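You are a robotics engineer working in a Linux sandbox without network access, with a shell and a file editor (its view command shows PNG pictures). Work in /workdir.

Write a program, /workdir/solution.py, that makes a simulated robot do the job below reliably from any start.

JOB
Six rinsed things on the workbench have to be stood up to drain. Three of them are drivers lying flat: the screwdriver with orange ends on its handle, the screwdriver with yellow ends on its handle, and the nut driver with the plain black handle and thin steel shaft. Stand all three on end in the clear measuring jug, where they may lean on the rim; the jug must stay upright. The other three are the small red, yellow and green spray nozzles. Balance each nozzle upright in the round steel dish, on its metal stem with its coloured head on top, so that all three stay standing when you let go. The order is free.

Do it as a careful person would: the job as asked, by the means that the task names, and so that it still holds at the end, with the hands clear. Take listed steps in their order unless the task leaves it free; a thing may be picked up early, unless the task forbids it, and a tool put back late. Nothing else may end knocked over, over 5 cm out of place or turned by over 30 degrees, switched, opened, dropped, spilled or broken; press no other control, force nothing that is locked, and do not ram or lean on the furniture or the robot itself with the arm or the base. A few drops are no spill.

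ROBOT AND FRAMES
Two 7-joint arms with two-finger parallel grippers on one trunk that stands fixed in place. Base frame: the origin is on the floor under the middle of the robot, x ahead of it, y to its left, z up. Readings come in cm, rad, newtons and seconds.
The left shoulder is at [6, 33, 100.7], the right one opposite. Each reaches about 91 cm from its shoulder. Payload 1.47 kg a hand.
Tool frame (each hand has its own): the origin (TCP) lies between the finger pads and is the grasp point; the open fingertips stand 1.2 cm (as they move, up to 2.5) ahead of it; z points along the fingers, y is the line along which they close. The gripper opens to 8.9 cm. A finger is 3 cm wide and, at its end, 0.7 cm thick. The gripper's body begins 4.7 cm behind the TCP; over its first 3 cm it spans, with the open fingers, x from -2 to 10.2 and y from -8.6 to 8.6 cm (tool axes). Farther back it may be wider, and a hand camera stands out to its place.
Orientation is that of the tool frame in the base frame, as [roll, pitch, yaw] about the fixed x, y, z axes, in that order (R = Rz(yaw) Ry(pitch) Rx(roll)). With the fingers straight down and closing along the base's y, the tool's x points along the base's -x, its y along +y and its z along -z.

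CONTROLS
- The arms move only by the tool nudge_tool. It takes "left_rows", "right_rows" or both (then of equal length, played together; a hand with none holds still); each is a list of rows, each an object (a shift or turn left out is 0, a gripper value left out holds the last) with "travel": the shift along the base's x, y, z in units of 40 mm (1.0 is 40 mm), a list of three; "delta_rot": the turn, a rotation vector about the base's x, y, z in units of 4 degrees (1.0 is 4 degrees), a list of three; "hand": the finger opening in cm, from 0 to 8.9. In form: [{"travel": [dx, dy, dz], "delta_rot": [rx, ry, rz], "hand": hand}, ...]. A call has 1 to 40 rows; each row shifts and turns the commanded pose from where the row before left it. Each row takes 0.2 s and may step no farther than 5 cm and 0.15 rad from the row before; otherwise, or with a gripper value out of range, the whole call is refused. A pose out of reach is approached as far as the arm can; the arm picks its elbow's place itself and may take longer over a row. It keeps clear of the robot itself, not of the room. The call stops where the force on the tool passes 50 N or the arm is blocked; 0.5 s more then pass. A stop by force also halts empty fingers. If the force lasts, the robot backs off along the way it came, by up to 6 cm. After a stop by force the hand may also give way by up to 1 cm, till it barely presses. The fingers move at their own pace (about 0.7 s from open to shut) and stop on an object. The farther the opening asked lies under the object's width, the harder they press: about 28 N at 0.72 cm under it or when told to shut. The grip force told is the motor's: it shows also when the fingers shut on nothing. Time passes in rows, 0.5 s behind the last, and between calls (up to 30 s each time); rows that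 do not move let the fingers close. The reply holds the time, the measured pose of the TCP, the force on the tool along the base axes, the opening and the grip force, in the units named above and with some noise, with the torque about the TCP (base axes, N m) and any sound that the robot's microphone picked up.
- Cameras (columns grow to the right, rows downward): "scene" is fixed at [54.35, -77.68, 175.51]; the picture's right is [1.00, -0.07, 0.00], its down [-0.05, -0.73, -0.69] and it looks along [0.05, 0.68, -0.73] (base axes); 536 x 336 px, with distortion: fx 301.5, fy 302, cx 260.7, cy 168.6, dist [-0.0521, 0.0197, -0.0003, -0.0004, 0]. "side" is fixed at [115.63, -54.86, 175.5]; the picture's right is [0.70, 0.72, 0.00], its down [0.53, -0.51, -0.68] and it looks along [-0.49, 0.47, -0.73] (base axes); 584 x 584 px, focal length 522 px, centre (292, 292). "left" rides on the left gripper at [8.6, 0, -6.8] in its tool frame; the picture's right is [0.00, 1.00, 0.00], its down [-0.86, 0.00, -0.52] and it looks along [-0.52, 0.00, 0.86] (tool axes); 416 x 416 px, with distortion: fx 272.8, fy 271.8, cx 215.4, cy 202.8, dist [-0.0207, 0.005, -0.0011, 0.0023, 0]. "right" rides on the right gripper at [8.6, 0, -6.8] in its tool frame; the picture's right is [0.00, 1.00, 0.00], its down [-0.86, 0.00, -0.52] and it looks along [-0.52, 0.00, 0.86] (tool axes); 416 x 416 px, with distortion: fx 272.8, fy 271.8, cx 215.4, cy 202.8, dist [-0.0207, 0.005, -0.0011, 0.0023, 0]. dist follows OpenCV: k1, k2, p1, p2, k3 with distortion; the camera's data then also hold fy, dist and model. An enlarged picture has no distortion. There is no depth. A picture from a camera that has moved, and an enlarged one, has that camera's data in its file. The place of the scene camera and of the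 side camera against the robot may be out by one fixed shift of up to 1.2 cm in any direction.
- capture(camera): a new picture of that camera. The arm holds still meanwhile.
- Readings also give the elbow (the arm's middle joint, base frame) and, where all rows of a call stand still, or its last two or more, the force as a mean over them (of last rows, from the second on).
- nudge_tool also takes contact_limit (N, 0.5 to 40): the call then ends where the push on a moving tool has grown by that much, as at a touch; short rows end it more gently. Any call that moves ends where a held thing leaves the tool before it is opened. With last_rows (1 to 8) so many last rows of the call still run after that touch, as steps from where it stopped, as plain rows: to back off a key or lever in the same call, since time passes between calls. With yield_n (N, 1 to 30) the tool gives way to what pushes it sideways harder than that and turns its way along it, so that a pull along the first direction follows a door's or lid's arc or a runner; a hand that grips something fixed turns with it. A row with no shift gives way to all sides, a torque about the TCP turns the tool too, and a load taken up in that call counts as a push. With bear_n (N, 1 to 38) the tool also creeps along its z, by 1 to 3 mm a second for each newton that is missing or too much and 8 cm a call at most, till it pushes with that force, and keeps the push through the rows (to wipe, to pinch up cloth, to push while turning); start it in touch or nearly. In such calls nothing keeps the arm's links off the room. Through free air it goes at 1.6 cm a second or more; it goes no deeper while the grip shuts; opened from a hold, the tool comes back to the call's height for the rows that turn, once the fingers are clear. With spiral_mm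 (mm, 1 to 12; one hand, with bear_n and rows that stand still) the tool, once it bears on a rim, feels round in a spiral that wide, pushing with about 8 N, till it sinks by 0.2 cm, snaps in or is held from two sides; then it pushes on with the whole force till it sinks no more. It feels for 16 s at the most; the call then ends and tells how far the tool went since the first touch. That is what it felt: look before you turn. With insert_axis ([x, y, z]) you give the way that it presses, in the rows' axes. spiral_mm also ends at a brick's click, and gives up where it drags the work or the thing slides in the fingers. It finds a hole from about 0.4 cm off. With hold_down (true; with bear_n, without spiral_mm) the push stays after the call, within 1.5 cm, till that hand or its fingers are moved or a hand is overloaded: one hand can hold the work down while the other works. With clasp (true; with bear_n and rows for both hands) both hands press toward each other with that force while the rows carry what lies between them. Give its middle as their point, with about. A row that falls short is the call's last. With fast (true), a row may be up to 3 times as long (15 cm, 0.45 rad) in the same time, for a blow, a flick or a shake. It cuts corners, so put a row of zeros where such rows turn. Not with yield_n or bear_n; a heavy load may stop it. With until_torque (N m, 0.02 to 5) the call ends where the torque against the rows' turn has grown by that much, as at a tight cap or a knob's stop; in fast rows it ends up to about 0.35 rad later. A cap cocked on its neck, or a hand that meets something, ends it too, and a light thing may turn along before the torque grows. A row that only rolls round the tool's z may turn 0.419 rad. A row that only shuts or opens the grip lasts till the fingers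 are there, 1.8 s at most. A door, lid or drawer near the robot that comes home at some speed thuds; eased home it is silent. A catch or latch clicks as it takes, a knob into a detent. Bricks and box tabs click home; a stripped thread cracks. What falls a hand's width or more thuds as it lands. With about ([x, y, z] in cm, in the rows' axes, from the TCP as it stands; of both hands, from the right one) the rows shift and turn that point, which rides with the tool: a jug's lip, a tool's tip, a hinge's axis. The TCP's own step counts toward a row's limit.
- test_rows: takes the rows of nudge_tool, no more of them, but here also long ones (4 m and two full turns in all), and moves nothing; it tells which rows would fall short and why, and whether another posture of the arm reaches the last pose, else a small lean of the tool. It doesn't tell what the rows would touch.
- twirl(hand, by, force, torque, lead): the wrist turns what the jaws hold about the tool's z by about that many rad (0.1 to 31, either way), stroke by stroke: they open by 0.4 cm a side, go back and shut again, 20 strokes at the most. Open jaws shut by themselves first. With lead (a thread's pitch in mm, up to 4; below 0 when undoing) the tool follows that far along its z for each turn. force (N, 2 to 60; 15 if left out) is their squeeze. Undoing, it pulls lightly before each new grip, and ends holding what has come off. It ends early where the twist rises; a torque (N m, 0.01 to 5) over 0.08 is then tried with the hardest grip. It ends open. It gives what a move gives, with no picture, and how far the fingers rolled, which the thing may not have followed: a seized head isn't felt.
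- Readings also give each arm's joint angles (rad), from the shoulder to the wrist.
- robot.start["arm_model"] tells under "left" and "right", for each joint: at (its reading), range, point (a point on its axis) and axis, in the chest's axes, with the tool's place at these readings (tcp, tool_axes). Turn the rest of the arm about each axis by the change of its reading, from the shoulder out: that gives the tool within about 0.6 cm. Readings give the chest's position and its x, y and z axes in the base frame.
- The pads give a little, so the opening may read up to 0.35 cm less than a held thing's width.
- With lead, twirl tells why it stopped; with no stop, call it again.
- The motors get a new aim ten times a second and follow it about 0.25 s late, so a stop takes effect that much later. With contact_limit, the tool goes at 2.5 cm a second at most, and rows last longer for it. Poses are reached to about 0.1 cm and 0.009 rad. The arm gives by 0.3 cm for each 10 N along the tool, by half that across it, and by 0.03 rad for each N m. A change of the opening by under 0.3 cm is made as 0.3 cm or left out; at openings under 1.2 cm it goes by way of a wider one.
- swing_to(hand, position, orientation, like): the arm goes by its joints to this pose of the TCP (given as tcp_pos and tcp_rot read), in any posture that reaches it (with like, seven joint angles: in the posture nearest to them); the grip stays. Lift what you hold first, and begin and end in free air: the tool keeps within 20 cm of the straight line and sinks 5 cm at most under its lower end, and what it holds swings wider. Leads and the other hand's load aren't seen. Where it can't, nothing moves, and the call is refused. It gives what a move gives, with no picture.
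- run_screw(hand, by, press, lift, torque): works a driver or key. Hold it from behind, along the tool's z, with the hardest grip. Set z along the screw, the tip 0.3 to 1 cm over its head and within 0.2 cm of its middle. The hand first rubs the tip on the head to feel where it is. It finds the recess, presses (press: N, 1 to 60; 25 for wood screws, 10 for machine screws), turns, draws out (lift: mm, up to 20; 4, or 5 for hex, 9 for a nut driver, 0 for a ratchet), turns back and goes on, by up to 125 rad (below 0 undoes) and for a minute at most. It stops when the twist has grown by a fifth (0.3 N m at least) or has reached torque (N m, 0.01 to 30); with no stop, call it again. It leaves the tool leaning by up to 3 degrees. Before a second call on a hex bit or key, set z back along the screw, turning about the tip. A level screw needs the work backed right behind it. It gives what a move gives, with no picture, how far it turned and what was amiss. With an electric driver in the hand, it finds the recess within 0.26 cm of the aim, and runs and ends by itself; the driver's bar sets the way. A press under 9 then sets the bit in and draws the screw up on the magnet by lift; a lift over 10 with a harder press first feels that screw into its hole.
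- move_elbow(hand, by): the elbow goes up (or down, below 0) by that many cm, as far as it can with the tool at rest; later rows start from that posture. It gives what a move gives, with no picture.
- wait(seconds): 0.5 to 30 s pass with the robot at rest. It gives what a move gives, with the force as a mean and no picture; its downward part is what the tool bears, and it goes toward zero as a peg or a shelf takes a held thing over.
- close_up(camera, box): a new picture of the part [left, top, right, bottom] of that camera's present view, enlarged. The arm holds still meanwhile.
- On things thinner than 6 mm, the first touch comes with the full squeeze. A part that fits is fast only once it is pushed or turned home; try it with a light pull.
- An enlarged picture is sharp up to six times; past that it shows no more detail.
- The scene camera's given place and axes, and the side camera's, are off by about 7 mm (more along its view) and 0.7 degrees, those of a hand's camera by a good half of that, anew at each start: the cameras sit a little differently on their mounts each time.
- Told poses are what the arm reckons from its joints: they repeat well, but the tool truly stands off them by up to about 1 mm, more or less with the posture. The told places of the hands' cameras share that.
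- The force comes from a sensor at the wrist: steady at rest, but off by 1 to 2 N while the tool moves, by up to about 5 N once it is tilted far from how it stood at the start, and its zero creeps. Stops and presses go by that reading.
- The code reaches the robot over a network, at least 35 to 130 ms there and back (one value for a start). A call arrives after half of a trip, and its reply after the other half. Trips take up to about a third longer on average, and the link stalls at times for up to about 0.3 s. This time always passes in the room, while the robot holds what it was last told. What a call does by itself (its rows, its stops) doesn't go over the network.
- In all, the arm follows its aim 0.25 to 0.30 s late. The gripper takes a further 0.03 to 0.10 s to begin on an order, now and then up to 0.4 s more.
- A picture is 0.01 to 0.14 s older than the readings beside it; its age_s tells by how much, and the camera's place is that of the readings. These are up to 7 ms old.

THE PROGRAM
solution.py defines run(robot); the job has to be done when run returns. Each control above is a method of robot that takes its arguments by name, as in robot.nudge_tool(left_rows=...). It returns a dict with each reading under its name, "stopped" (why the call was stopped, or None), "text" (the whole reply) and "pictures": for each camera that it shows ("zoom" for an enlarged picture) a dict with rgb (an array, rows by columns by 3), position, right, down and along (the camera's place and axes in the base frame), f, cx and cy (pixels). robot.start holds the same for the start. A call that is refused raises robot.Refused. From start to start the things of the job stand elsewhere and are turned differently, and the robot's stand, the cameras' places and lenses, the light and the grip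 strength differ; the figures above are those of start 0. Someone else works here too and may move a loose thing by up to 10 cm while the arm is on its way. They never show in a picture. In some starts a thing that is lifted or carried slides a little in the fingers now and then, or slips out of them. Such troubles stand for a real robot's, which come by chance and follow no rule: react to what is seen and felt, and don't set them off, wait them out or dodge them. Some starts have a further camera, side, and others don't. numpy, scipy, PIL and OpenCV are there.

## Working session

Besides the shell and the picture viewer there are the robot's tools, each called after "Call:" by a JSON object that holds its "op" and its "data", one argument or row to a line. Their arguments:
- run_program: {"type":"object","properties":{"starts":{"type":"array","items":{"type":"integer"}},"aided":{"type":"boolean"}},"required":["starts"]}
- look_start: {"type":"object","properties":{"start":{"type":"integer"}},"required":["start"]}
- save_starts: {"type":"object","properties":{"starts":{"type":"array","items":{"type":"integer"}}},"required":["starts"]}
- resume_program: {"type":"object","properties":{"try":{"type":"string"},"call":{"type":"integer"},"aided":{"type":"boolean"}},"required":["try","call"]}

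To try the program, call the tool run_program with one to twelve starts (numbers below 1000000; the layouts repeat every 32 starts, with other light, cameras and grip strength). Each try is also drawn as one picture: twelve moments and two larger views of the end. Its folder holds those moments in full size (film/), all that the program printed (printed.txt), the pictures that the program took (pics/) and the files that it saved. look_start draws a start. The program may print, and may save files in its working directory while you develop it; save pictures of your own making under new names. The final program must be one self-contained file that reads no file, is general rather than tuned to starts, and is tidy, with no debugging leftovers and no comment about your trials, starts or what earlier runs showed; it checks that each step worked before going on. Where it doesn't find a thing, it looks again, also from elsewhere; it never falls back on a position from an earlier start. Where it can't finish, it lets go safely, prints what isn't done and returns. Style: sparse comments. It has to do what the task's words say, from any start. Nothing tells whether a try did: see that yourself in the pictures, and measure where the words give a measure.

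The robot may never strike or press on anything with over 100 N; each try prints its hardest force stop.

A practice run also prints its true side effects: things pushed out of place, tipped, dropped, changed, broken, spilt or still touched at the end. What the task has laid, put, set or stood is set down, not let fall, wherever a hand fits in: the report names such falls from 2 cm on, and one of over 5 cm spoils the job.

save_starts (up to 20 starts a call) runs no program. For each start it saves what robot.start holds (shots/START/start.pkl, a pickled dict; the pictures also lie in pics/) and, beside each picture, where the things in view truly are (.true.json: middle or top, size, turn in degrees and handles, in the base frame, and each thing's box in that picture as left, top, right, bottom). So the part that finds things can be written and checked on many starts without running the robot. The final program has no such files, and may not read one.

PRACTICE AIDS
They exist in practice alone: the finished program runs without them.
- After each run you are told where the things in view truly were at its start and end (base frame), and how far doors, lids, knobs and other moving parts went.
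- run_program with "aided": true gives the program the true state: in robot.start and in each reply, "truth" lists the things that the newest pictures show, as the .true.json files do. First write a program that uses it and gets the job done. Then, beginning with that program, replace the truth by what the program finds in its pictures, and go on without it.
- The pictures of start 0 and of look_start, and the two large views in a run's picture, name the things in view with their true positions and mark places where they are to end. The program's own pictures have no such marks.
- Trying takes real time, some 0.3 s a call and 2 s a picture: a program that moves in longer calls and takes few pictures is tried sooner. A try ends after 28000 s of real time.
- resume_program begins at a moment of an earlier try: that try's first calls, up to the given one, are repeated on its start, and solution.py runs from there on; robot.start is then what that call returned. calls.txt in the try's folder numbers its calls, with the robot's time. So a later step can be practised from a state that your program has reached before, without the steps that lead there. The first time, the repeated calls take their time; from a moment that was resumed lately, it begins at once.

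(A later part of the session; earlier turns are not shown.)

```bash
cd /workdir/dev && wc -l *.py && cat job.py
```

```text
   141 arm.py
    53 base0.py
    13 build.py
    21 data.py
    36 devlog.py
    91 exp1.py
    27 exp2.py
    29 exp3.py
   360 find.py
    13 held.py
   312 job.py
   120 kin.py
     3 ls.py
    10 mont.py
    55 offline.py
    36 ortho.py
   238 plan.py
    13 pv.py
    28 rec.py
    75 scene.py
   262 survey.py
    16 t2.py
    23 t_kin.py
    34 t_noz.py
   109 view.py
  2118 total
from survey import *
# ---
HARD, TRIES = 7.5, 6


class Job(Survey):
    """Stands the things up; source is where the load came from, spans where drivers and nozzles may be laid."""

    def __init__(self, robot):
        super().__init__(robot)
        self.doubted, self.source, self.spans = {}, None, None

    def goal(self, arm, name, held, avoid=()):
        if name in DRIVERS:
            return jug_goal(self.scene, arm, name, held, self.done.intersection(DRIVERS), avoid)
        return dish_goal(self.scene, arm, name, held, sorted(self.done.intersection(NOZZLES)))

    def plan(self, name, limit=np.inf):
        """The best (cost, arm, grip, where to take it, where to stand it), or None."""
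        scene, thing = self.scene, self.scene.things[name]
        for arm in self.by_reach(thing[0]):
            plans = {}
            for grip, pick in reachable(scene, arm, standing_grips(scene, arm, name)):
                held = in_tool(thing, grip.p, grip.R)
                angle = round(np.degrees(np.arctan2(held[1][0], held[1][2])) / 4)
                if angle not in plans and pick.cost + 1 < min([limit, *(plan[0] for plan in plans.values())]):
                    goal = self.goal(arm, name, held)
                    plans[angle] = pick.cost + goal.cost if goal else np.inf, arm, grip, pick, goal
            best = min(plans.values(), key=lambda plan: plan[0], default=None)
            if best and best[0] < limit:
                return best
        return None

    def insist(self, seen, name, place):
        """Raises Trouble if a thing isn't seen in its place, unless that place has been doubted and measured again."""
        if not seen and (name not in self.doubted or distance(self.doubted[name], place) > 0.6):
            self.doubted[name] = place
            raise Trouble(f'the {name} was not where it had been')

    def check_place(self, arm, name):
        """Looks whether the thing under the hand is still where it was measured; returns a small correction."""
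        origin, axis = self.scene.things[name]
        view = arm.look()
        if name in DRIVERS:
            pose, quality = find_drivers(view, self.scene.bench, [name], np.r_[origin[:2], bearing(axis)])[name]
            shift = level(pose - origin)
            note('shift', shift, apart(pose[2], bearing(axis)), quality)  # dev
            self.insist(quality > 0.42 and abs(shift @ axis) < 1.6 and abs(np.cross(shift, axis)[2]) < 0.6, name, origin)
            return np.zeros(3)
        shifts = [level(view.eye + ray * (origin[2] - view.eye[2]) / ray[2] - origin) for _, _, ray in self.heads(view, name)]
        shift = min(shifts, key=np.linalg.norm, default=10 * UP)
        note('shift', shift)  # dev
        seen = np.linalg.norm(shift) < 0.7
        self.insist(seen, name, origin)
        self.scene.things[name] = origin + seen * shift, axis
        return seen * shift

    def check_vessel(self, view, name):
        """Raises Trouble if the picture shows the jug or the dish in a new place."""
        known = getattr(self.scene, name)
        (best, quality), (_, fit) = (VESSELS[name][0](view, self.scene.bench, near) for near in (None, known))
        note(name, best, quality, fit)  # dev
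        try:
            self.insist(quality < max(0.25, 1.4 * fit + 0.05) or not 1.3 < distance(best, known) < 13, name, known)
        except Trouble:
            self.move_vessel(name, best, True)
            raise

    def take(self, arm, name, pick, opening):
        tag('take', name, pick.p, pick.R[:, 2], 'q', pick.q)  # dev
        arm.grip(opening)
        self.go(arm, pick.q)
        p = pick.p + self.check_place(arm, name)
        if not (arm.line(p + 3.5 * UP, pick.R, touch=4) and arm.line(p, pick.R, step=0.25, touch=4)):
            if arm.pose()[0][2] > p[2] + 0.5:
                raise Trouble('the fingers met something on the way down')
            arm.line(arm.pose()[0] + 0.2 * UP)
        arm.grip(0)
        arm.rest()
        arm.opening = float(arm.reading('grip_width'))
        self.done.discard(name)
        if not (2.3 if name in DRIVERS else 0.6) < arm.opening < 3.8:
            arm.grip(opening)
            raise Trouble('the grip missed')
        arm.load, arm.held = name, in_tool(self.scene.things.pop(name), *arm.pose())
        note('expect', dev_centre(name, arm.held), arm.held[1])  # dev
        self.source = pick._replace(p=arm.pose()[0])

    def lift(self, arm):
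        """Raises the load, away from the bench's edge where there is room."""
        bench, (p, R) = self.scene.bench, arm.pose()
        away = 8 * UP + np.clip(9 - bench.depth(p), 0, 5) * bench.inward
        roomy = clearance(self.scene, arm.balls(), p + away / 6, R, away * 5 / 6, ()) > 1
        arm.line(p + (away if roomy and arm.solve(p + away, R, arm.reading('joint angles')) is not None else 8 * UP), step=1.0)

    def set_down(self, arm, goal, early, late):
        """Lowers the load till it touches; True if that is between early above and late below the goal."""
        if not arm.line(goal.p + goal.away * early / goal.away[2], goal.R, step=0.35, touch=2.5):
            return False
        arm.rest()
        touched = not arm.line(goal.p - late * UP, goal.R, step=0.055, touch=1.6)
        arm.rest()
        note('touch', touched, arm.pose()[0] - goal.p)  # dev
        return touched

    def let_go(self, arm):
        name = arm.load
        self.scene.things[name] = in_base(arm.held, *arm.pose())
        self.hints[name] = self.scene.things[name][0]
        arm.grip(arm.opening + (1.3 if name in DRIVERS else 1.0))
        arm.rest()

    def lay_down(self, arm, goal):
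        self.go(arm, goal.q)
        self.set_down(arm, goal, 1.2, 0.8)
        self.let_go(arm)
        arm.line(arm.pose()[0] + 7 * UP, step=1.0)

    def turn_round(self, name):
        """Lays a thing down anew, so that it can be taken from behind."""
        tag('turn', name)  # dev
        scene, thing = self.scene, self.scene.things[name]
        for arm in self.by_reach(thing[0]):
            move = turning_move(scene, arm, name, self.spans[name in NOZZLES])
            if move:
                grip, pick, goal = move
                note('turn plan', goal.p, goal.R[:, 2])  # dev
                self.park(self.other(arm))
                self.take(arm, name, pick, grip.opening)
                self.lift(arm)
                self.lay_down(arm, goal)
                return True
        return False

    def make_room(self, name):
        """Moves a neighbour out of the way of a thing that cannot be taken."""
        scene = self.scene
        gaps = {other: spacing(scene.balls(name), scene.balls(other)) for other in scene.things
                if other != name and not (other in DRIVERS and other in self.done)}
        return not self.plan(name) and any(self.turn_round(other) for other in sorted(gaps, key=gaps.get) if gaps[other] < 3.5)

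    def see_held(self, arm, watcher, goal):
        """Brings the driver over the jug, measures how it sits in the fingers and checks the jug's place."""
        p, views, poses = goal.p + goal.away, [], []
        aside = unit(np.cross(UP, p - watcher.pose()[0]))
        aside *= 5 * np.sign(aside @ (arm.shoulder - p))
        first = arm.solve(p + aside, goal.R, goal.q)
        self.go(arm, goal.q if first is None else first)
        for point in (p + aside, p):
            arm.line(point, goal.R, step=1.5)
            arm.rest()
            views.append(watcher.look())
            poses.append(arm.pose())
            dev_held(arm, poses[-1])  # dev
        held, quality = fit_held(views, poses, arm.load, arm.held)
        note('held', dev_centre(arm.load, held), held[1], 'was', arm.held[1], quality)  # dev
        if quality > 0.3:
            arm.held = held
        self.check_vessel(views[1], 'jug')

    def stand_driver(self, name, arm, grip, pick, goal):
        watcher, avoid = self.other(arm), []
        busy = np.concatenate([arm.body(q, arm.balls()) for q in np.linspace(pick.q, goal.q, 5)])
        watch = watch_goal(self.scene, watcher, np.r_[busy, carried(arm.balls(), goal.p, goal.R)], goal.R)

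        def check_jug():
            if watch is not None:
                self.check_vessel(watcher.look(), 'jug')

        self.park(watcher)
        arm.grip(grip.opening)
        self.go(arm, pick.q)
        if watch is not None:
            watcher.grip(OPEN)
            self.go(watcher, watch)
        self.take(arm, name, pick, grip.opening)
        check_jug()
        self.lift(arm)
        for _ in range(3):
            tag('carry', name, goal.cost, goal.R[:, 2], goal.q)  # dev
            if watch is not None:
                self.see_held(arm, watcher, goal)
            goal = self.goal(arm, name, arm.held, avoid)
            if goal is None:
                raise Trouble('it does not fit in as it is held')
            self.go(arm, goal.q)
            if self.set_down(arm, goal, 1.0, 1.8):
                check_jug()
                break
            arm.line(goal.p + goal.away, goal.R, step=1.0)
            avoid.append(bearing(goal.away))
        else:
            raise Trouble('it did not reach the bottom of the jug')
        self.let_go(arm)
        self.done.add(name)
        p = arm.pose()[0] + UP
        arm.line(p - 2 * goal.R[:, 2], step=0.6)
        arm.line(p - 6 * goal.R[:, 2], step=1.0)
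        arm.line(p - 8 * goal.R[:, 2] + 8 * UP)

    def stand_nozzle(self, name, arm, grip, pick, goal):
        self.park(self.other(arm))
        self.take(arm, name, pick, grip.opening)
        if abs(arm.opening - 2 * HEAD_RADIUS) > 0.3:
            raise Trouble('it sits askew in the fingers')
        self.lift(arm)
        tag('carry', name, goal.cost, goal.R[:, 2], goal.q)  # dev
        self.go(arm, goal.q)
        self.check_vessel(arm.look(), 'dish')
        if not self.set_down(arm, goal, 1.2, 0.8):
            raise Trouble('it did not reach the bottom of the dish')
        self.let_go(arm)
        self.done.add(name)
        arm.line(arm.pose()[0] + 6 * UP, step=0.7)

    def stand(self, name):
        self.inspect('jug' if name in DRIVERS else 'dish')
        if name not in self.done:
            self.locate(name)
        if name in self.done:
            return
        plan = self.plan(name, HARD)
        for _ in range(4):
            if plan or not (self.turn_round(name) or self.make_room(name)):
                break
            self.locate(name)
            plan = self.plan(name)
        plan = plan or self.plan(name)
        if plan is None:
            raise Trouble('there is no way to take it')
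        (self.stand_driver if name in DRIVERS else self.stand_nozzle)(name, *plan[1:])

    def free_hand(self, arm):
        """Lifts the hand clear; what it holds goes back, or else down where it is."""
        top, (p, R) = self.scene.bench.top, arm.pose()
        with contextlib.suppress(Trouble):
            if arm.load and distance(p, self.source.p) + abs(p[2] - self.source.p[2]) < 0.5:
                self.let_go(arm)
            if p[2] < top + 28:
                arm.line(p + (20 if arm.load in DRIVERS and R[2] @ arm.held[1] < -0.7 else 8) * UP, step=0.8)
            if arm.load:
                self.lay_down(arm, self.source)
        with contextlib.suppress(Trouble):
            if arm.load:
                arm.line(level(arm.pose()[0]) + top * UP, step=0.25, touch=2.5)
                self.let_go(arm)
                arm.line(arm.pose()[0] + 12 * UP, step=1.0)

    def attempt(self, step, name):
        """Runs a step on a thing; returns the trouble that ended it, if any, with the hands free again."""
        try:
            step(name)
        except Trouble as trouble:
            print(f'{name}: {trouble}')
            note('TROUBLE', name, trouble)  # dev
            for arm in self.arms:
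                self.free_hand(arm)
            return trouble
        return None

    def order(self, names):
        """The cheapest order in which to stand these drivers, after its cost."""
        things, options = self.scene.things, [(0, [])] * (not names)
        for name in names:
            plan, lying = self.plan(name, HARD), things.pop(name)
            if plan:
                _, _, grip, _, goal = plan
                things[name] = in_base(in_tool(lying, grip.p, grip.R), goal.p, goal.R)
                self.done.add(name)
            cost, rest = self.order([other for other in names if other != name])
            options.append((cost + (plan[0] if plan else HARD + len(rest)), [name] + rest))
            things[name] = lying
            self.done.discard(name)
        return min(options)

    def span(self, vessel):
        """The stretch of the bench that a vessel and its things take up."""
        scene = self.scene
        points = [scene.balls(name)[:, :3] for name in VESSELS[vessel][2] if name in scene.things]
        across = np.vstack([*points, self.hints.get(vessel, np.zeros(3))]) @ scene.bench.across
        return across.min() - 2, across.max() - 2

    def work(self):
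        self.prepare()
        self.spans = [self.span(vessel) for vessel in VESSELS]
        seen = [name for name in DRIVERS if name in self.scene.things and self.scene.jug is not None]
        tries = dict.fromkeys([*self.order(seen)[1], *DRIVERS, *NOZZLES], 0)
        note('order', list(tries))  # dev

        def left():
            return [name for name in tries if name not in self.done and tries[name] < TRIES]

        while left():
            name = min(left(), key=lambda name: tries[name] // 3)
            tries[name] += 3 if isinstance(self.attempt(self.stand, name), Lost) else 1
            for vessel in () if left() else VESSELS:
                self.attempt(self.inspect, vessel)
        tag('final')  # dev
        for arm in self.arms:
            self.park(arm)


def run(robot):
    job = Job(robot)
    try:
        job.work()
    except Trouble as trouble:
        print(f'Stopped: {trouble}')
    finally:  # dev
        dump()  # dev
    undone = [name for name in (*DRIVERS, *NOZZLES) if name not in job.done]
    print('Not done: ' + ', '.join(undone) if undone else 'All six things stand.')
```

```bash
cd /workdir/dev && cat find.py scene.py
```

```text
from view import *
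# ---
# The washer, and on the left its loose parts, stand this far behind the bench's front edge.
WASHER_DEPTH, PARTS_DEPTH, PARTS_HEIGHT = 29.0, 25.0, 3.5


class Bench:
    """The top's height and its front edge: inward is the edge's normal, front its distance."""

    def __init__(self, top, facing, front):
        self.top, self.front = top, front
        self.inward, self.across = heading(facing), heading(facing + 90)

    def depth(self, points):
        return points @ self.inward - self.front

    def point(self, depth, across, height=0.0):
        return (np.multiply.outer(self.front + np.asarray(depth), self.inward)
                + np.multiply.outer(across, self.across) + (self.top + height) * UP)


def fit_edge(views, top):
    """The line nearest the robot where the bright floor meets the dark top."""
    along = np.arange(-70, 70.1, 3.5)[:, None]

    def step(lines, gaps):
        inward, total = heading(lines[:, :1]), 0
        points = inward * lines[:, 1, None, None] + heading(lines[:, :1] + 90) * along + top * UP
        for view in views:
            ratios = [view.at(view.grey, points - gap * inward) / (view.at(view.grey, points + gap * inward) + 5)
                      for gap in gaps]
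            total += (ramp(np.min(ratios, 0), 1.1, 2.6) * view.sees(points)).sum(1)
        return total

    lines = np.stack(np.meshgrid(np.arange(-90, 90.1, 1.5), np.arange(25, 90.1, 1.0)), -1).reshape(-1, 2)
    line = lines[step(lines, (1.5, 4.0)).argmax()]
    line, support = climb(lambda c: step(c, (0.3, 1.0)), line, [2.5, 2.5], 21, 3)
    return Bench(top, *line) if support > 5 else None


def fit_top(first, second, bench, reach):
    """The height at which the top's grain matches in two views."""
    depth, across = np.meshgrid(np.arange(-1, 23, 0.15), np.arange(-90, 90, 0.15), indexing='ij')
    plane = bench.point(depth, across)
    plane = plane[:, (first.sees(plane) & second.sees(plane)).mean(0) > 0.5]
    if plane.shape[1] < 60:
        return None

    def grain(view, rise):
        flat = np.log(view.at(view.grey, plane + rise * UP) + 5)
        fine = blur(flat, 1.0) - blur(flat, 4.0)
        return fine / np.sqrt(blur(fine * fine, 6.0) + 1e-5) * (blur(flat, 4.0) < np.log(2.2 * view.dark + 5))

    def match(rises):
        return np.array([np.mean(grain(first, rise) * grain(second, rise)) for rise in rises[:, 0]])

    rise, quality = climb(match, [0.0], [reach], int(8 * reach) + 1, 3)
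    return bench.top + rise[0], quality


def placed(poses, shape, height):
    """The (along, across) points of a shape for each pose (x, y, yaw), at one height."""
    shape = np.asarray(shape, float)
    along, across = heading(poses[:, 2:3]), heading(poses[:, 2:3] + 90)
    origin = np.c_[poses[:, :2], np.full(len(poses), height)][:, None]
    return origin + along * shape[:, :1] + across * shape[:, 1:]


def grid(along, across):
    return np.array([(a, b) for a in along for b in across], float)


def spots(view, bench, height, step, deepest=25):
    """Places over the bench's front strip that the view shows."""
    middle = view.eye @ bench.across
    points = bench.point(*np.meshgrid(np.arange(0, deepest, step), middle + np.arange(-45, 45, step)), height)
    return points[view.sees(points)]


JUG_HEIGHT, JUG_RADIUS, JUG_FLOOR = 14.5, 5.85, 0.85
DISH_HEIGHT, DISH_RADIUS, DISH_FLOOR = 4.2, 7.5, 1.4


def jug_rim(angles):
    """The rim's radius by the angle from the handle; the spout lies opposite."""
    return JUG_RADIUS + 1.2 * np.exp(-np.abs((angles % 360 - 180) / 19) ** 1.6)


def find_jug(view, bench, near=None):
    """The jug's axis and the bearing of its handle as (x, y, yaw), near a pose if given, and how well it fits."""
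    height = bench.top + JUG_HEIGHT

    def stands_out(middle, *sides):
        # Clear plastic looks lighter than the bench and darker than the floor.
        low, high = np.minimum(*sides), np.maximum(*sides)
        return np.where(low > 3 * view.dark, low - middle, middle - high) / (0.15 * view.dark + 0.05 * middle)

    def rim(poses, angles, radii):
        rings = (placed(poses, (radii + off)[:, None] * heading(angles)[:, :2], height) for off in (0, -0.45, 0.45))
        return np.clip(stands_out(*(view.at(view.grey, ring) for ring in rings)), -0.3, 1).mean(1)

    def whole(poses):
        angles = np.arange(0, 360, 6.0)
        inner, outer = (view.at(view.grey, placed(poses, grid([7.2, 7.7, 8.2, 8.7], [-off, off]), height - 1)) + 5
                        for off in (0.6, 1.45))
        edges = np.abs(np.log(inner / outer)).reshape(len(poses), -1, 2).min(2)
        return rim(poses, angles, jug_rim(angles)) + 0.2 * np.tanh(edges / 0.2).mean(1)

    if near is not None:
        return climb(whole, near, [0.9, 0.9, 8], 11, 3)
    seeds = spots(view, bench, JUG_HEIGHT, 0.25) * [1, 1, 0]
    if not len(seeds):
        return None, 0
    seeds = seeds[np.argsort(-rim(seeds, np.arange(0, 360, 20.0), np.full(18, JUG_RADIUS)))[:40]]
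    poses = (seeds[:, None] + np.arange(0, 360, 6)[:, None] * UP).reshape(-1, 3)
    return climb(whole, poses[whole(poses).argmax()], [0.4, 0.4, 8], 7, 3)


def find_dish(view, bench, near=None):
    """The dish's middle as (x, y), near a place if given, and how well it fits."""
    def score(places, count=48):
        poses, ring = np.c_[places[:, :2], np.zeros(len(places))], heading(np.arange(count) * 360 / count)[:, :2]
        inner, outer = (view.at(view.grey, placed(poses, radius * ring, bench.top + DISH_HEIGHT)) + 5
                        for radius in (DISH_RADIUS - 0.25, DISH_RADIUS + 0.3))
        floor = view.at(view.grey, placed(poses, 4.5 * ring[::4], bench.top + DISH_FLOOR))
        return np.tanh(1.5 * np.abs(np.log(inner / outer))).mean(1) * ramp(floor / view.dark, 1.2, 2.2).mean(1)

    if near is not None:
        return climb(score, near, [0.9, 0.9], 11, 3)
    seeds = spots(view, bench, DISH_HEIGHT, 0.35)
    if not len(seeds):
        return None, 0
    return climb(score, seeds[score(seeds, 24).argmax(), :2], [0.5, 0.5], 9, 3)


# Lengths from the neck to the handle's end and to the tip.
DRIVERS = {'orange screwdriver': (10.35, 10.0), 'yellow screwdriver': (10.7, 10.7), 'nut driver': (10.45, 12.45)}
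NOZZLES = ('red nozzle', 'yellow nozzle', 'green nozzle')
AXIS_HEIGHT = 1.55


def handle_radius(behind_neck):
    return np.interp(behind_neck, [0, 3, 6, 9], [1.3, 1.3, 1.65, 1.7])


def find_drivers(view, bench, kinds, near=None):
    """For each kind, the best fitting lying driver (near a pose, if given) as (neck x, neck y, yaw to the tip), and its score."""
    paint = {kind: blur(view.colour(kind), 0.7) for kind in DRIVERS if kind != 'nut driver'}
    painted = np.maximum(*paint.values())
    smooth = np.log(blur(view.even, 1.2) + 5)
    purple = (smooth[..., 0] + smooth[..., 2]) / 2 - smooth[..., 1]

    def look(layer, poses, along, across, radius=0.0):
        shape = grid(along, across)
        bulge = np.sqrt(np.maximum(radius ** 2 - shape[:, 1:] ** 2, 0))
        points = placed(poses, shape, bench.top + AXIS_HEIGHT) + bulge * UP
        return view.at(layer, points).reshape(len(poses), len(along), -1)

    def steel(poses, along, gap=0.75, full=0.9):
        left, middle, right = np.moveaxis(look(view.grey, poses, along, [-gap, 0, gap]), -1, 0)
        bright = np.maximum(middle - np.maximum(left, right), 0)
        dim = np.maximum(np.minimum(left, right) - middle, 0) / 2
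        on_bench = np.minimum(left, right) < 2.2 * view.dark
        return np.tanh(np.where(on_bench, bright, dim) / (full * view.dark)).mean(1)

    def score(kind, poses):
        butt, tip = DRIVERS[kind]
        shaft = np.linspace(0.2, tip - (2.9 if kind == 'nut driver' else 1.7), 20)
        shaft = (steel(poses, shaft) + steel(poses, shaft + 0.1, full=3.0)) / 1.5
        if kind != 'nut driver':
            colour = paint[kind]
            ends = (look(colour, poses, [-2.2, -1.3, -0.45], [-1.0, 0, 1.0], 1.3).mean((1, 2))
                    + look(colour, poses, [0.7 - butt, 1.4 - butt], [-1.2, 1.2], 1.5).mean((1, 2))) / 2
            around = (look(colour, poses, [2.1 - butt, -5.5, -2.75], [-0.7, 0.7], 1.3).mean((1, 2))
                      + look(colour, poses, [-0.35 - butt, 0.35], [-0.7, 0.7]).mean((1, 2)) / 2
                      + look(colour, poses, [-1.3], [-1.7, 1.7]).mean((1, 2)) / 2)
            return 0.7 * (ends - around) + 0.4 * shaft
        handle = np.linspace(-9.0, -1.0, 9)
        tint = look(purple, poses, handle, [-2.3, -0.7, 0, 0.7, 2.3]) @ [-1 / 2, 1 / 3, 1 / 3, 1 / 3, -1 / 2]
        light = look(view.grey, poses, handle, [-0.7, 0, 0.7], 1.5) / view.dark
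        socket = steel(poses, np.linspace(tip - 2.4, tip - 0.2, 8), 1.1)
        neck = steel(poses, [0.25, 0.6, 1.0], 0.55, 1.5) - steel(poses, [-0.3, -0.8, -1.4, -2.0], 0.55, 1.5)
        beyond = steel(poses, [tip + 0.4, tip + 0.9, tip + 1.5], 1.1, 2.0)
        spot = look(view.grey, poses, [-10.15, -9.5, -8.8], [-0.6, -0.3, 0, 0.3, 0.6], 1.3).min(-1)
        hole = ramp(np.minimum(spot[:, 0], spot[:, 2]) / (spot[:, 1] + 3), 1.0, 2.0)
        return (0.4 * shaft + 0.1 * socket + 0.3 * neck - 0.2 * beyond + 0.2 * hole + 0.3 * np.clip(tint / 0.04, -1, 1).mean(1)
                - ramp(light, 2.6, 3.8).mean((1, 2)) - ramp(steel(poses, handle, 1.1, 2.0), 0.25, 1.25)
                - 2 * look(painted, poses, [-9.5, -2, -1, tip - 1.5, tip + 0.8], [-0.9, 0.9], 1.3).mean((1, 2)))

    def refine(kind, pose):
        def moved(moves):
            yaw = pose[2] + moves[:, 2]
            pivot = pose + (3 + moves[:, :1]) * heading(pose[2]) + moves[:, 1:2] * heading(pose[2] + 90)
            return np.c_[(pivot - 3 * heading(yaw))[:, :2], yaw]

        move, quality = climb(lambda moves: score(kind, moved(moves)), np.zeros(3), [1.6, 0.4, 4], 11, 4)
        return moved(move[None])[0], quality

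    def fan(strength, count):
        best = seeds[np.argsort(-view.at(strength, seeds))[:count]] * [1, 1, 0]
        return (best[:, None] + np.arange(0, 360, 4)[:, None] * UP).reshape(-1, 3)

    def guesses(kind):
        if kind == 'nut driver':
            ridge = cv2.morphologyEx(view.grey, cv2.MORPH_TOPHAT, np.ones((2 * int(view.f[0] / 80) + 1,) * 2))
            poses = fan(ridge / (view.grey - ridge + view.dark), 2500)
            poses = poses[np.argsort(-steel(poses, np.linspace(-2.5, 2.5, 5)))[:5000]]
            return poses - 3.0 * heading(poses[:, 2])
        poses = fan(blur(paint[kind], view.f[0] / 100), 900)
        rough = look(paint[kind], poses, [0, -4.0, -8.2], [-0.9, 0.9], 1.3).mean(2) @ [1, -1, 1]
        poses = poses[np.argsort(-rough)[:3000]]
        return poses + 1.3 * heading(poses[:, 2])

    if near is not None:
        return {kind: refine(kind, near) for kind in kinds}
    seeds = spots(view, bench, AXIS_HEIGHT, 0.25)
    found = {}
    for kind in kinds if len(seeds) else ():
        poses, (butt, tip) = guesses(kind), DRIVERS[kind]
        pose, quality = refine(kind, poses[score(kind, poses).argmax()])
        if view.sees(placed(pose[None], grid([1 - butt, 0, tip - 1], [0]), bench.top + AXIS_HEIGHT)).all():
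            found[kind] = pose, quality
    return found


def changes(first, second):
    """Where two pictures from one place differ, from 0 to 1."""
    ratio = np.log(blur(first.rgb, 0.7) + 0.3 * first.dark) - np.log(blur(second.rgb, 0.7) + 0.3 * first.dark)
    return np.tanh(np.abs(ratio - np.median(ratio, (0, 1))).max(-1) / 0.3).astype(np.float32)


def outline_fit(view, changed, kind, necks, axes):
    """How well drivers at these poses match the changed part of a picture."""
    tip, sides = DRIVERS[kind][1], unit(np.cross(axes, necks - view.eye))

    def mean(along, across=(0,)):
        shape = grid(along, across)
        return view.at(changed, necks[:, None] + shape[:, :1] * axes[:, None] + shape[:, 1:] * sides[:, None]).mean(1)

    shaft, handle = np.linspace(0.6, tip - 0.4, 14), [-0.4, -1.2, -2.0]
    return (0.6 * (mean(shaft) - mean(shaft, [-1.0, 1.0]))
            + 0.25 * (mean(handle, [-0.8, 0.8]) - mean(handle, [-1.9, 1.9]) / 2 - mean([0.5, 1.0], [-0.9, 0.9]) / 2)
            + 0.15 * (mean([tip - 0.9, tip - 0.4]) - mean([tip + 0.4, tip + 0.9])))


def fit_held(views, poses, kind, held):
    """A driver's (neck, axis) in the tool frame, from two pictures between which only the hand moved."""
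    changed, (neck, axis) = changes(*views), held
    grip = neck - axis * neck[0] / axis[0]

    def shifted(moves):
        angle, slide, sink = np.radians(moves[:, :1]), moves[:, 1:2], moves[:, 2:]
        axes = np.cos(angle) * axis + np.sin(angle) * np.cross([0, 1, 0], axis)
        return grip + ((neck - grip) @ axis + slide) * axes + sink * np.cross([0, 1, 0], axes), axes

    def score(moves):
        necks, axes = shifted(moves)
        return np.mean([outline_fit(views[0], changed, kind, p + necks @ R.T, axes @ R.T) for p, R in poses], 0)

    moves = np.array(list(itertools.product(np.arange(-80, 80.1, 1.25), np.arange(-4, 5.1, 1.0), (-0.8, 0, 0.8))))
    move, quality = climb(score, moves[score(moves).argmax()], [4, 1, 0.8], 9, 3)
    necks, axes = shifted(move[None])
    return (necks[0], axes[0]), quality


def leaning(jug, floor, kind, stands):
    """Necks and axes of drivers in the jug, given as (foot x, foot y from its middle, bearing of the rest on the rim)."""
    tip = DRIVERS[kind][1]
    feet = np.c_[jug[:2] + stands[:, :2], np.full(len(stands), floor)]
    room = jug_rim(stands[:, 2:] - jug[2]) - 0.15 - handle_radius(14.4 - tip)
    axes = unit(feet - np.r_[jug[:2], floor + JUG_HEIGHT - JUG_FLOOR] - room * heading(stands[:, 2]))
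    return feet - tip * axes, axes


def find_standing(view, bench, jug, kind):
    """The best fitting (neck, axis) of a driver that stands in the jug, seen from above, and its score."""
    paint = {name: blur(view.colour(name), 0.7) for name in DRIVERS if name != 'nut driver'}
    smooth = np.log(blur(view.even, 1.0) + 5)
    (butt, tip), angles = DRIVERS[kind], np.radians(np.arange(-100, 101, 20))[:, None]

    def score(stands):
        necks, axes = (part[:, None] for part in leaning(jug, bench.top + JUG_FLOOR, kind, stands))
        end = necks - (butt - 1.4) * axes
        side = unit(np.cross(axes, end - view.eye))
        round_end = np.sin(angles) * side + np.cos(angles) * np.cross(side, unit(end - view.eye))
        behind = np.repeat([1.2, 3.0, 4.5, 6.0], 2)[:, None]
        flanks, out = necks - behind * axes, np.resize([1, -1], (8, 1)) * side
        inner, outer = (np.concatenate([end + (1.65 + off) * round_end, flanks + (handle_radius(behind) + off) * out], 1)
                        for off in (-0.3, 0.3))
        step = view.at(smooth, inner) - view.at(smooth, outer)
        edge = np.tanh(np.abs(step).max(-1) / 0.2).mean(1)
        left, middle, right = (view.at(view.grey, necks + np.linspace(tip - 6, tip - 1.2, 7)[:, None] * axes + off * side) + 5
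                               for off in (-0.75, 0, 0.75))
        shaft = np.tanh(np.log(np.minimum(left, right) / middle).clip(0) / 0.25).mean(1)
        if kind in paint:
            colour = view.at(paint[kind], inner) - view.at(paint[kind], outer)
            return 0.25 * edge + 0.1 * shaft + 0.55 * colour[:, :11].mean(1) + 0.15 * colour[:, 11:13].mean(1)
        tint = np.clip(step @ [0.5, -1, 0.5] / 0.04, -1, 1).mean(1)
        body = view.at(view.grey, inner)
        rough = np.abs(np.log(body / np.median(body, 1, keepdims=True))).mean(1)
        return (0.5 * edge + 0.3 * shaft + 0.5 * tint - 0.5 * rough - ramp(body / view.dark, 2.6, 3.8).mean(1)
                - view.at(np.maximum(*paint.values()), inner).mean(1))

    steps = np.arange(-4.5, 4.6, 0.75)
    stands = np.array([stand for stand in itertools.product(steps, steps, range(0, 360, 4)) if np.hypot(*stand[:2]) < 4.6])
    stand, quality = climb(score, stands[score(stands).argmax()], [0.8, 0.8, 6], 7, 3)
    necks, axes = leaning(jug, bench.top + JUG_FLOOR, kind, stand[None])
    return (necks[0], axes[0]), quality


# The height of a nozzle head's middle when the nozzle stands, lies, or rests on its head.
HEAD_HEIGHT, LYING_HEIGHT, UPTURNED_HEIGHT = 2.52, 1.15, 0.5
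# A lying nozzle slopes down to its foot, unless it is balanced level on its head's side.
HEAD_RADIUS, LYING_SLOPE = 1.1, 17


def find_heads(view, colour):
    """Blobs of a nozzle head's colour: the ray to each and the distance its size implies."""
    bright, shaded = (np.uint8(blur(view.colour(colour, lit), 0.7) > 0.45) for lit in (1.0, 0.55))
    mask = shaded & cv2.dilate(bright, np.ones((11, 11)))
    glare = cv2.morphologyEx(mask, cv2.MORPH_CLOSE, cv2.getStructuringElement(cv2.MORPH_ELLIPSE, (21, 21)))
    mask = cv2.morphologyEx(mask | glare & (view.grey > 215), cv2.MORPH_CLOSE, np.ones((3, 3)))
    heads = []
    for outline in cv2.findContours(mask, cv2.RETR_EXTERNAL, cv2.CHAIN_APPROX_NONE)[0]:
        hull = cv2.convexHull(outline)
        if cv2.contourArea(hull) < 30 or cv2.contourArea(outline) < 0.3 * cv2.contourArea(hull):
            continue
        rays = view.rays(hull[:, 0].astype(float))
        facing = unit(rays.mean(0))
        frame = unit(np.cross(facing, view.axes[1]))
        frame = np.array([frame, np.cross(facing, frame)])
        flat = np.float32(1000 * (rays @ frame.T) / (rays @ facing)[:, None])
        moments, sides = cv2.moments(flat), sorted(cv2.minAreaRect(flat)[1])
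        ray = unit(facing + np.array([moments['m10'], moments['m01']]) / moments['m00'] / 1000 @ frame)
        radius = np.sqrt(moments['m00'] / np.pi) / 1000
        if sides[1] < 2.2 * sides[0] and view.sees(view.eye + 10 * (ray + 0.9 * radius * np.r_[frame, -frame])).all():
            heads.append((ray, HEAD_RADIUS / radius))
    return heads


def find_stem(views, colour, head):
    """The yaw and the slope from a lying nozzle's head to the foot of its stem."""
    def match(view, paint, axes, weight):
        ray = unit(head - view.eye)
        out = heading(np.arange(0, 360, 7.5)) @ align(UP, ray).T
        along = np.sum(axes * out, -1, keepdims=True)
        outline = head + 0.85 * unit(out - along * axes) + 0.33 * np.tanh(8 * along) * axes + 0.25 * out
        edge = (view.at(paint, outline - 0.15 * out) - view.at(paint, outline + 0.15 * out)).mean(1)
        stem, side = head + np.linspace(1.2, 2.2, 7)[:, None] * axes, unit(np.cross(axes, ray))
        light = np.log([[view.at(view.grey, stem + way * off * side) + 5 for off in (0.15, 0.28, 0.4, 0.8)] for way in (1, -1)])
        stands_out = np.abs(light[:, 3:] - light[:, :3]).max(1).min(0) - np.abs(light[0, 3] - light[1, 3]) / 2
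        return edge + weight * (np.tanh(stands_out / 0.5) * (1 - view.at(paint, stem))).mean(1)

    def both(angles, weight):
        return sum(match(*seen, sloping(angles[:, :1], angles[:, 1:]), weight) for seen in zip(views, paints))

    paints = [blur(view.colour(colour, 0.55), 0.7) for view in views]
    angles, _ = climb(lambda angles: both(angles, 1.0), [0, 12], [180, 5], 41, 1)
    find_stem.curve = both(np.c_[angles[0] + np.arange(0, 360, 9), np.full(40, 14)], 1.0)  # dev
    return climb(lambda angles: both(angles, 0.15), angles, [15, 20], 21, 2)[0]
from find import *
# ---
def finger_reach(opening):
    return np.sqrt(5.5 ** 2 - (opening / 2 - 0.9) ** 2) - 2.99


def hand_balls(opening):
    """Balls (x, y, z, radius) that outline the hand and wrist in the tool frame."""
    tip, half = finger_reach(opening), opening / 2
    profile = [(0, 0), (0.75, 0), (0, 1.2), (1.4, 1.3), (0, 2.5), (1.4, 2.5), (1.4, 3.8)]
    balls = [(x, half + y, tip - back, 0) for x in (-1.5, -0.5, 0.5, 1.5) for y, back in profile]
    balls += [(0, *at, 1.5) for at in np.linspace((half + 0.6, tip - 4.4), (4.3 + 0.34 * opening, -5), 4)]
    balls += [(0, y, z, radius) for z, radius in ((-6.4, 2.4), (-9, 3.0), (-12, 3.5), (-15, 3.9)) for y in (0, 3)]
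    balls += [(x, 0, z, 1.9) for x, z in ((9.4, -7.8), (9.2, -9.2), (7, -10.5), (4.5, -12), (-4.2, -9), (-4.2, -11))]
    balls += [(0, 0, -19, 4.5), (0, 0, -24.7, 5.0)]
    balls = np.array(balls, float)
    return np.r_[balls, balls[balls[:, 1] > 0] * [1, -1, 1, 1]]


def thing_balls(name, origin, axis):
    """Balls that outline a driver from its neck or a nozzle from its head; axis points to the end it stands on."""
    if name in NOZZLES:
        return np.c_[origin + np.array([[0], [1.2], [2.0]]) * axis, [1.2, 0.55, 0.45]]
    butt, tip = DRIVERS[name]
    back, ahead = np.linspace(1.0, butt - 1.4, 7), np.linspace(0.5, tip - 0.4, 14)
    radii = np.r_[handle_radius(back), np.where((name == 'nut driver') & (ahead > 9.5), 0.6, 0.35)]
    return np.c_[origin + np.r_[-back, ahead][:, None] * axis, radii]


def spacing(balls, others):
    gaps = cdist(balls[..., :3].reshape(-1, 3), others[:, :3]) - others[:, 3]
    return (gaps.min(1).reshape(balls.shape[:-1]) - balls[..., 3]).min(-1)


def carried(balls, p, R):
    """Tool-frame balls in the base frame, for one pose or an array of poses."""
    centres = balls[:, :3] @ np.swapaxes(R, -1, -2) + np.asarray(p)[..., None, :]
    return np.concatenate([centres, np.broadcast_to(balls[:, 3:], centres[..., :1].shape)], -1)


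class Scene:
    """What is known of the bench; things holds each driver and nozzle as (origin, axis)."""

    def __init__(self, bench):
        self.bench, self.jug, self.dish, self.things = bench, None, None, {}

    def balls(self, name):
        return thing_balls(name, *self.things[name])

    def ground(self, point):
        inside = self.dish is not None and np.linalg.norm(point[:2] - self.dish) < DISH_RADIUS - 0.5
        return self.bench.top + DISH_FLOOR * inside

    def things_gap(self, balls, skip=()):
        others = [self.balls(name) for name in self.things if name not in skip]
        return spacing(balls, np.concatenate(others)) if others else np.full(balls.shape[:-2], 50.0)

    def gap(self, balls, skip=()):
        """The least clearance of the balls; the flat tops of bench and dish count fourfold."""
        points, radii = balls[..., :3], balls[..., 3]
        height, depth = points[..., 2] - self.bench.top, self.bench.depth(points)
        gaps = [np.maximum(4 * (height - radii), -depth - radii), WASHER_DEPTH - depth - radii,
                np.max([PARTS_DEPTH - depth, height - PARTS_HEIGHT, 5 - points @ self.bench.across], 0) - radii]
        if self.jug is not None and 'jug' not in skip:
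            handle = heading(self.jug[2])[:2]
            for offset, radius in ((0, 6.1), (-5.5, 1.8), (7.3, 1.3), (9.0, 1.3)):
                out = np.linalg.norm(points[..., :2] - self.jug[:2] - offset * handle, axis=-1) - radius
                up = height - JUG_HEIGHT + 0.7 * (offset > 0)
                gaps.append(np.hypot(np.maximum(out, 0), np.maximum(up, 0)) + np.minimum(np.maximum(out, up), 0) - radii)
        if self.dish is not None:
            out = np.linalg.norm(points[..., :2] - self.dish, axis=-1)
            wall = np.abs(out - np.interp(height, [DISH_FLOOR, DISH_HEIGHT], [6.5, 7.2])) - 0.35
            gaps.append(np.hypot(np.maximum(wall, 0), np.maximum(height - DISH_HEIGHT, 0)) - radii)
            gaps.append(np.where(out < 6.5, 4 * (height - DISH_FLOOR - radii), 50))
        return np.minimum(np.min(gaps, 0).min(-1), self.things_gap(balls, skip))
```

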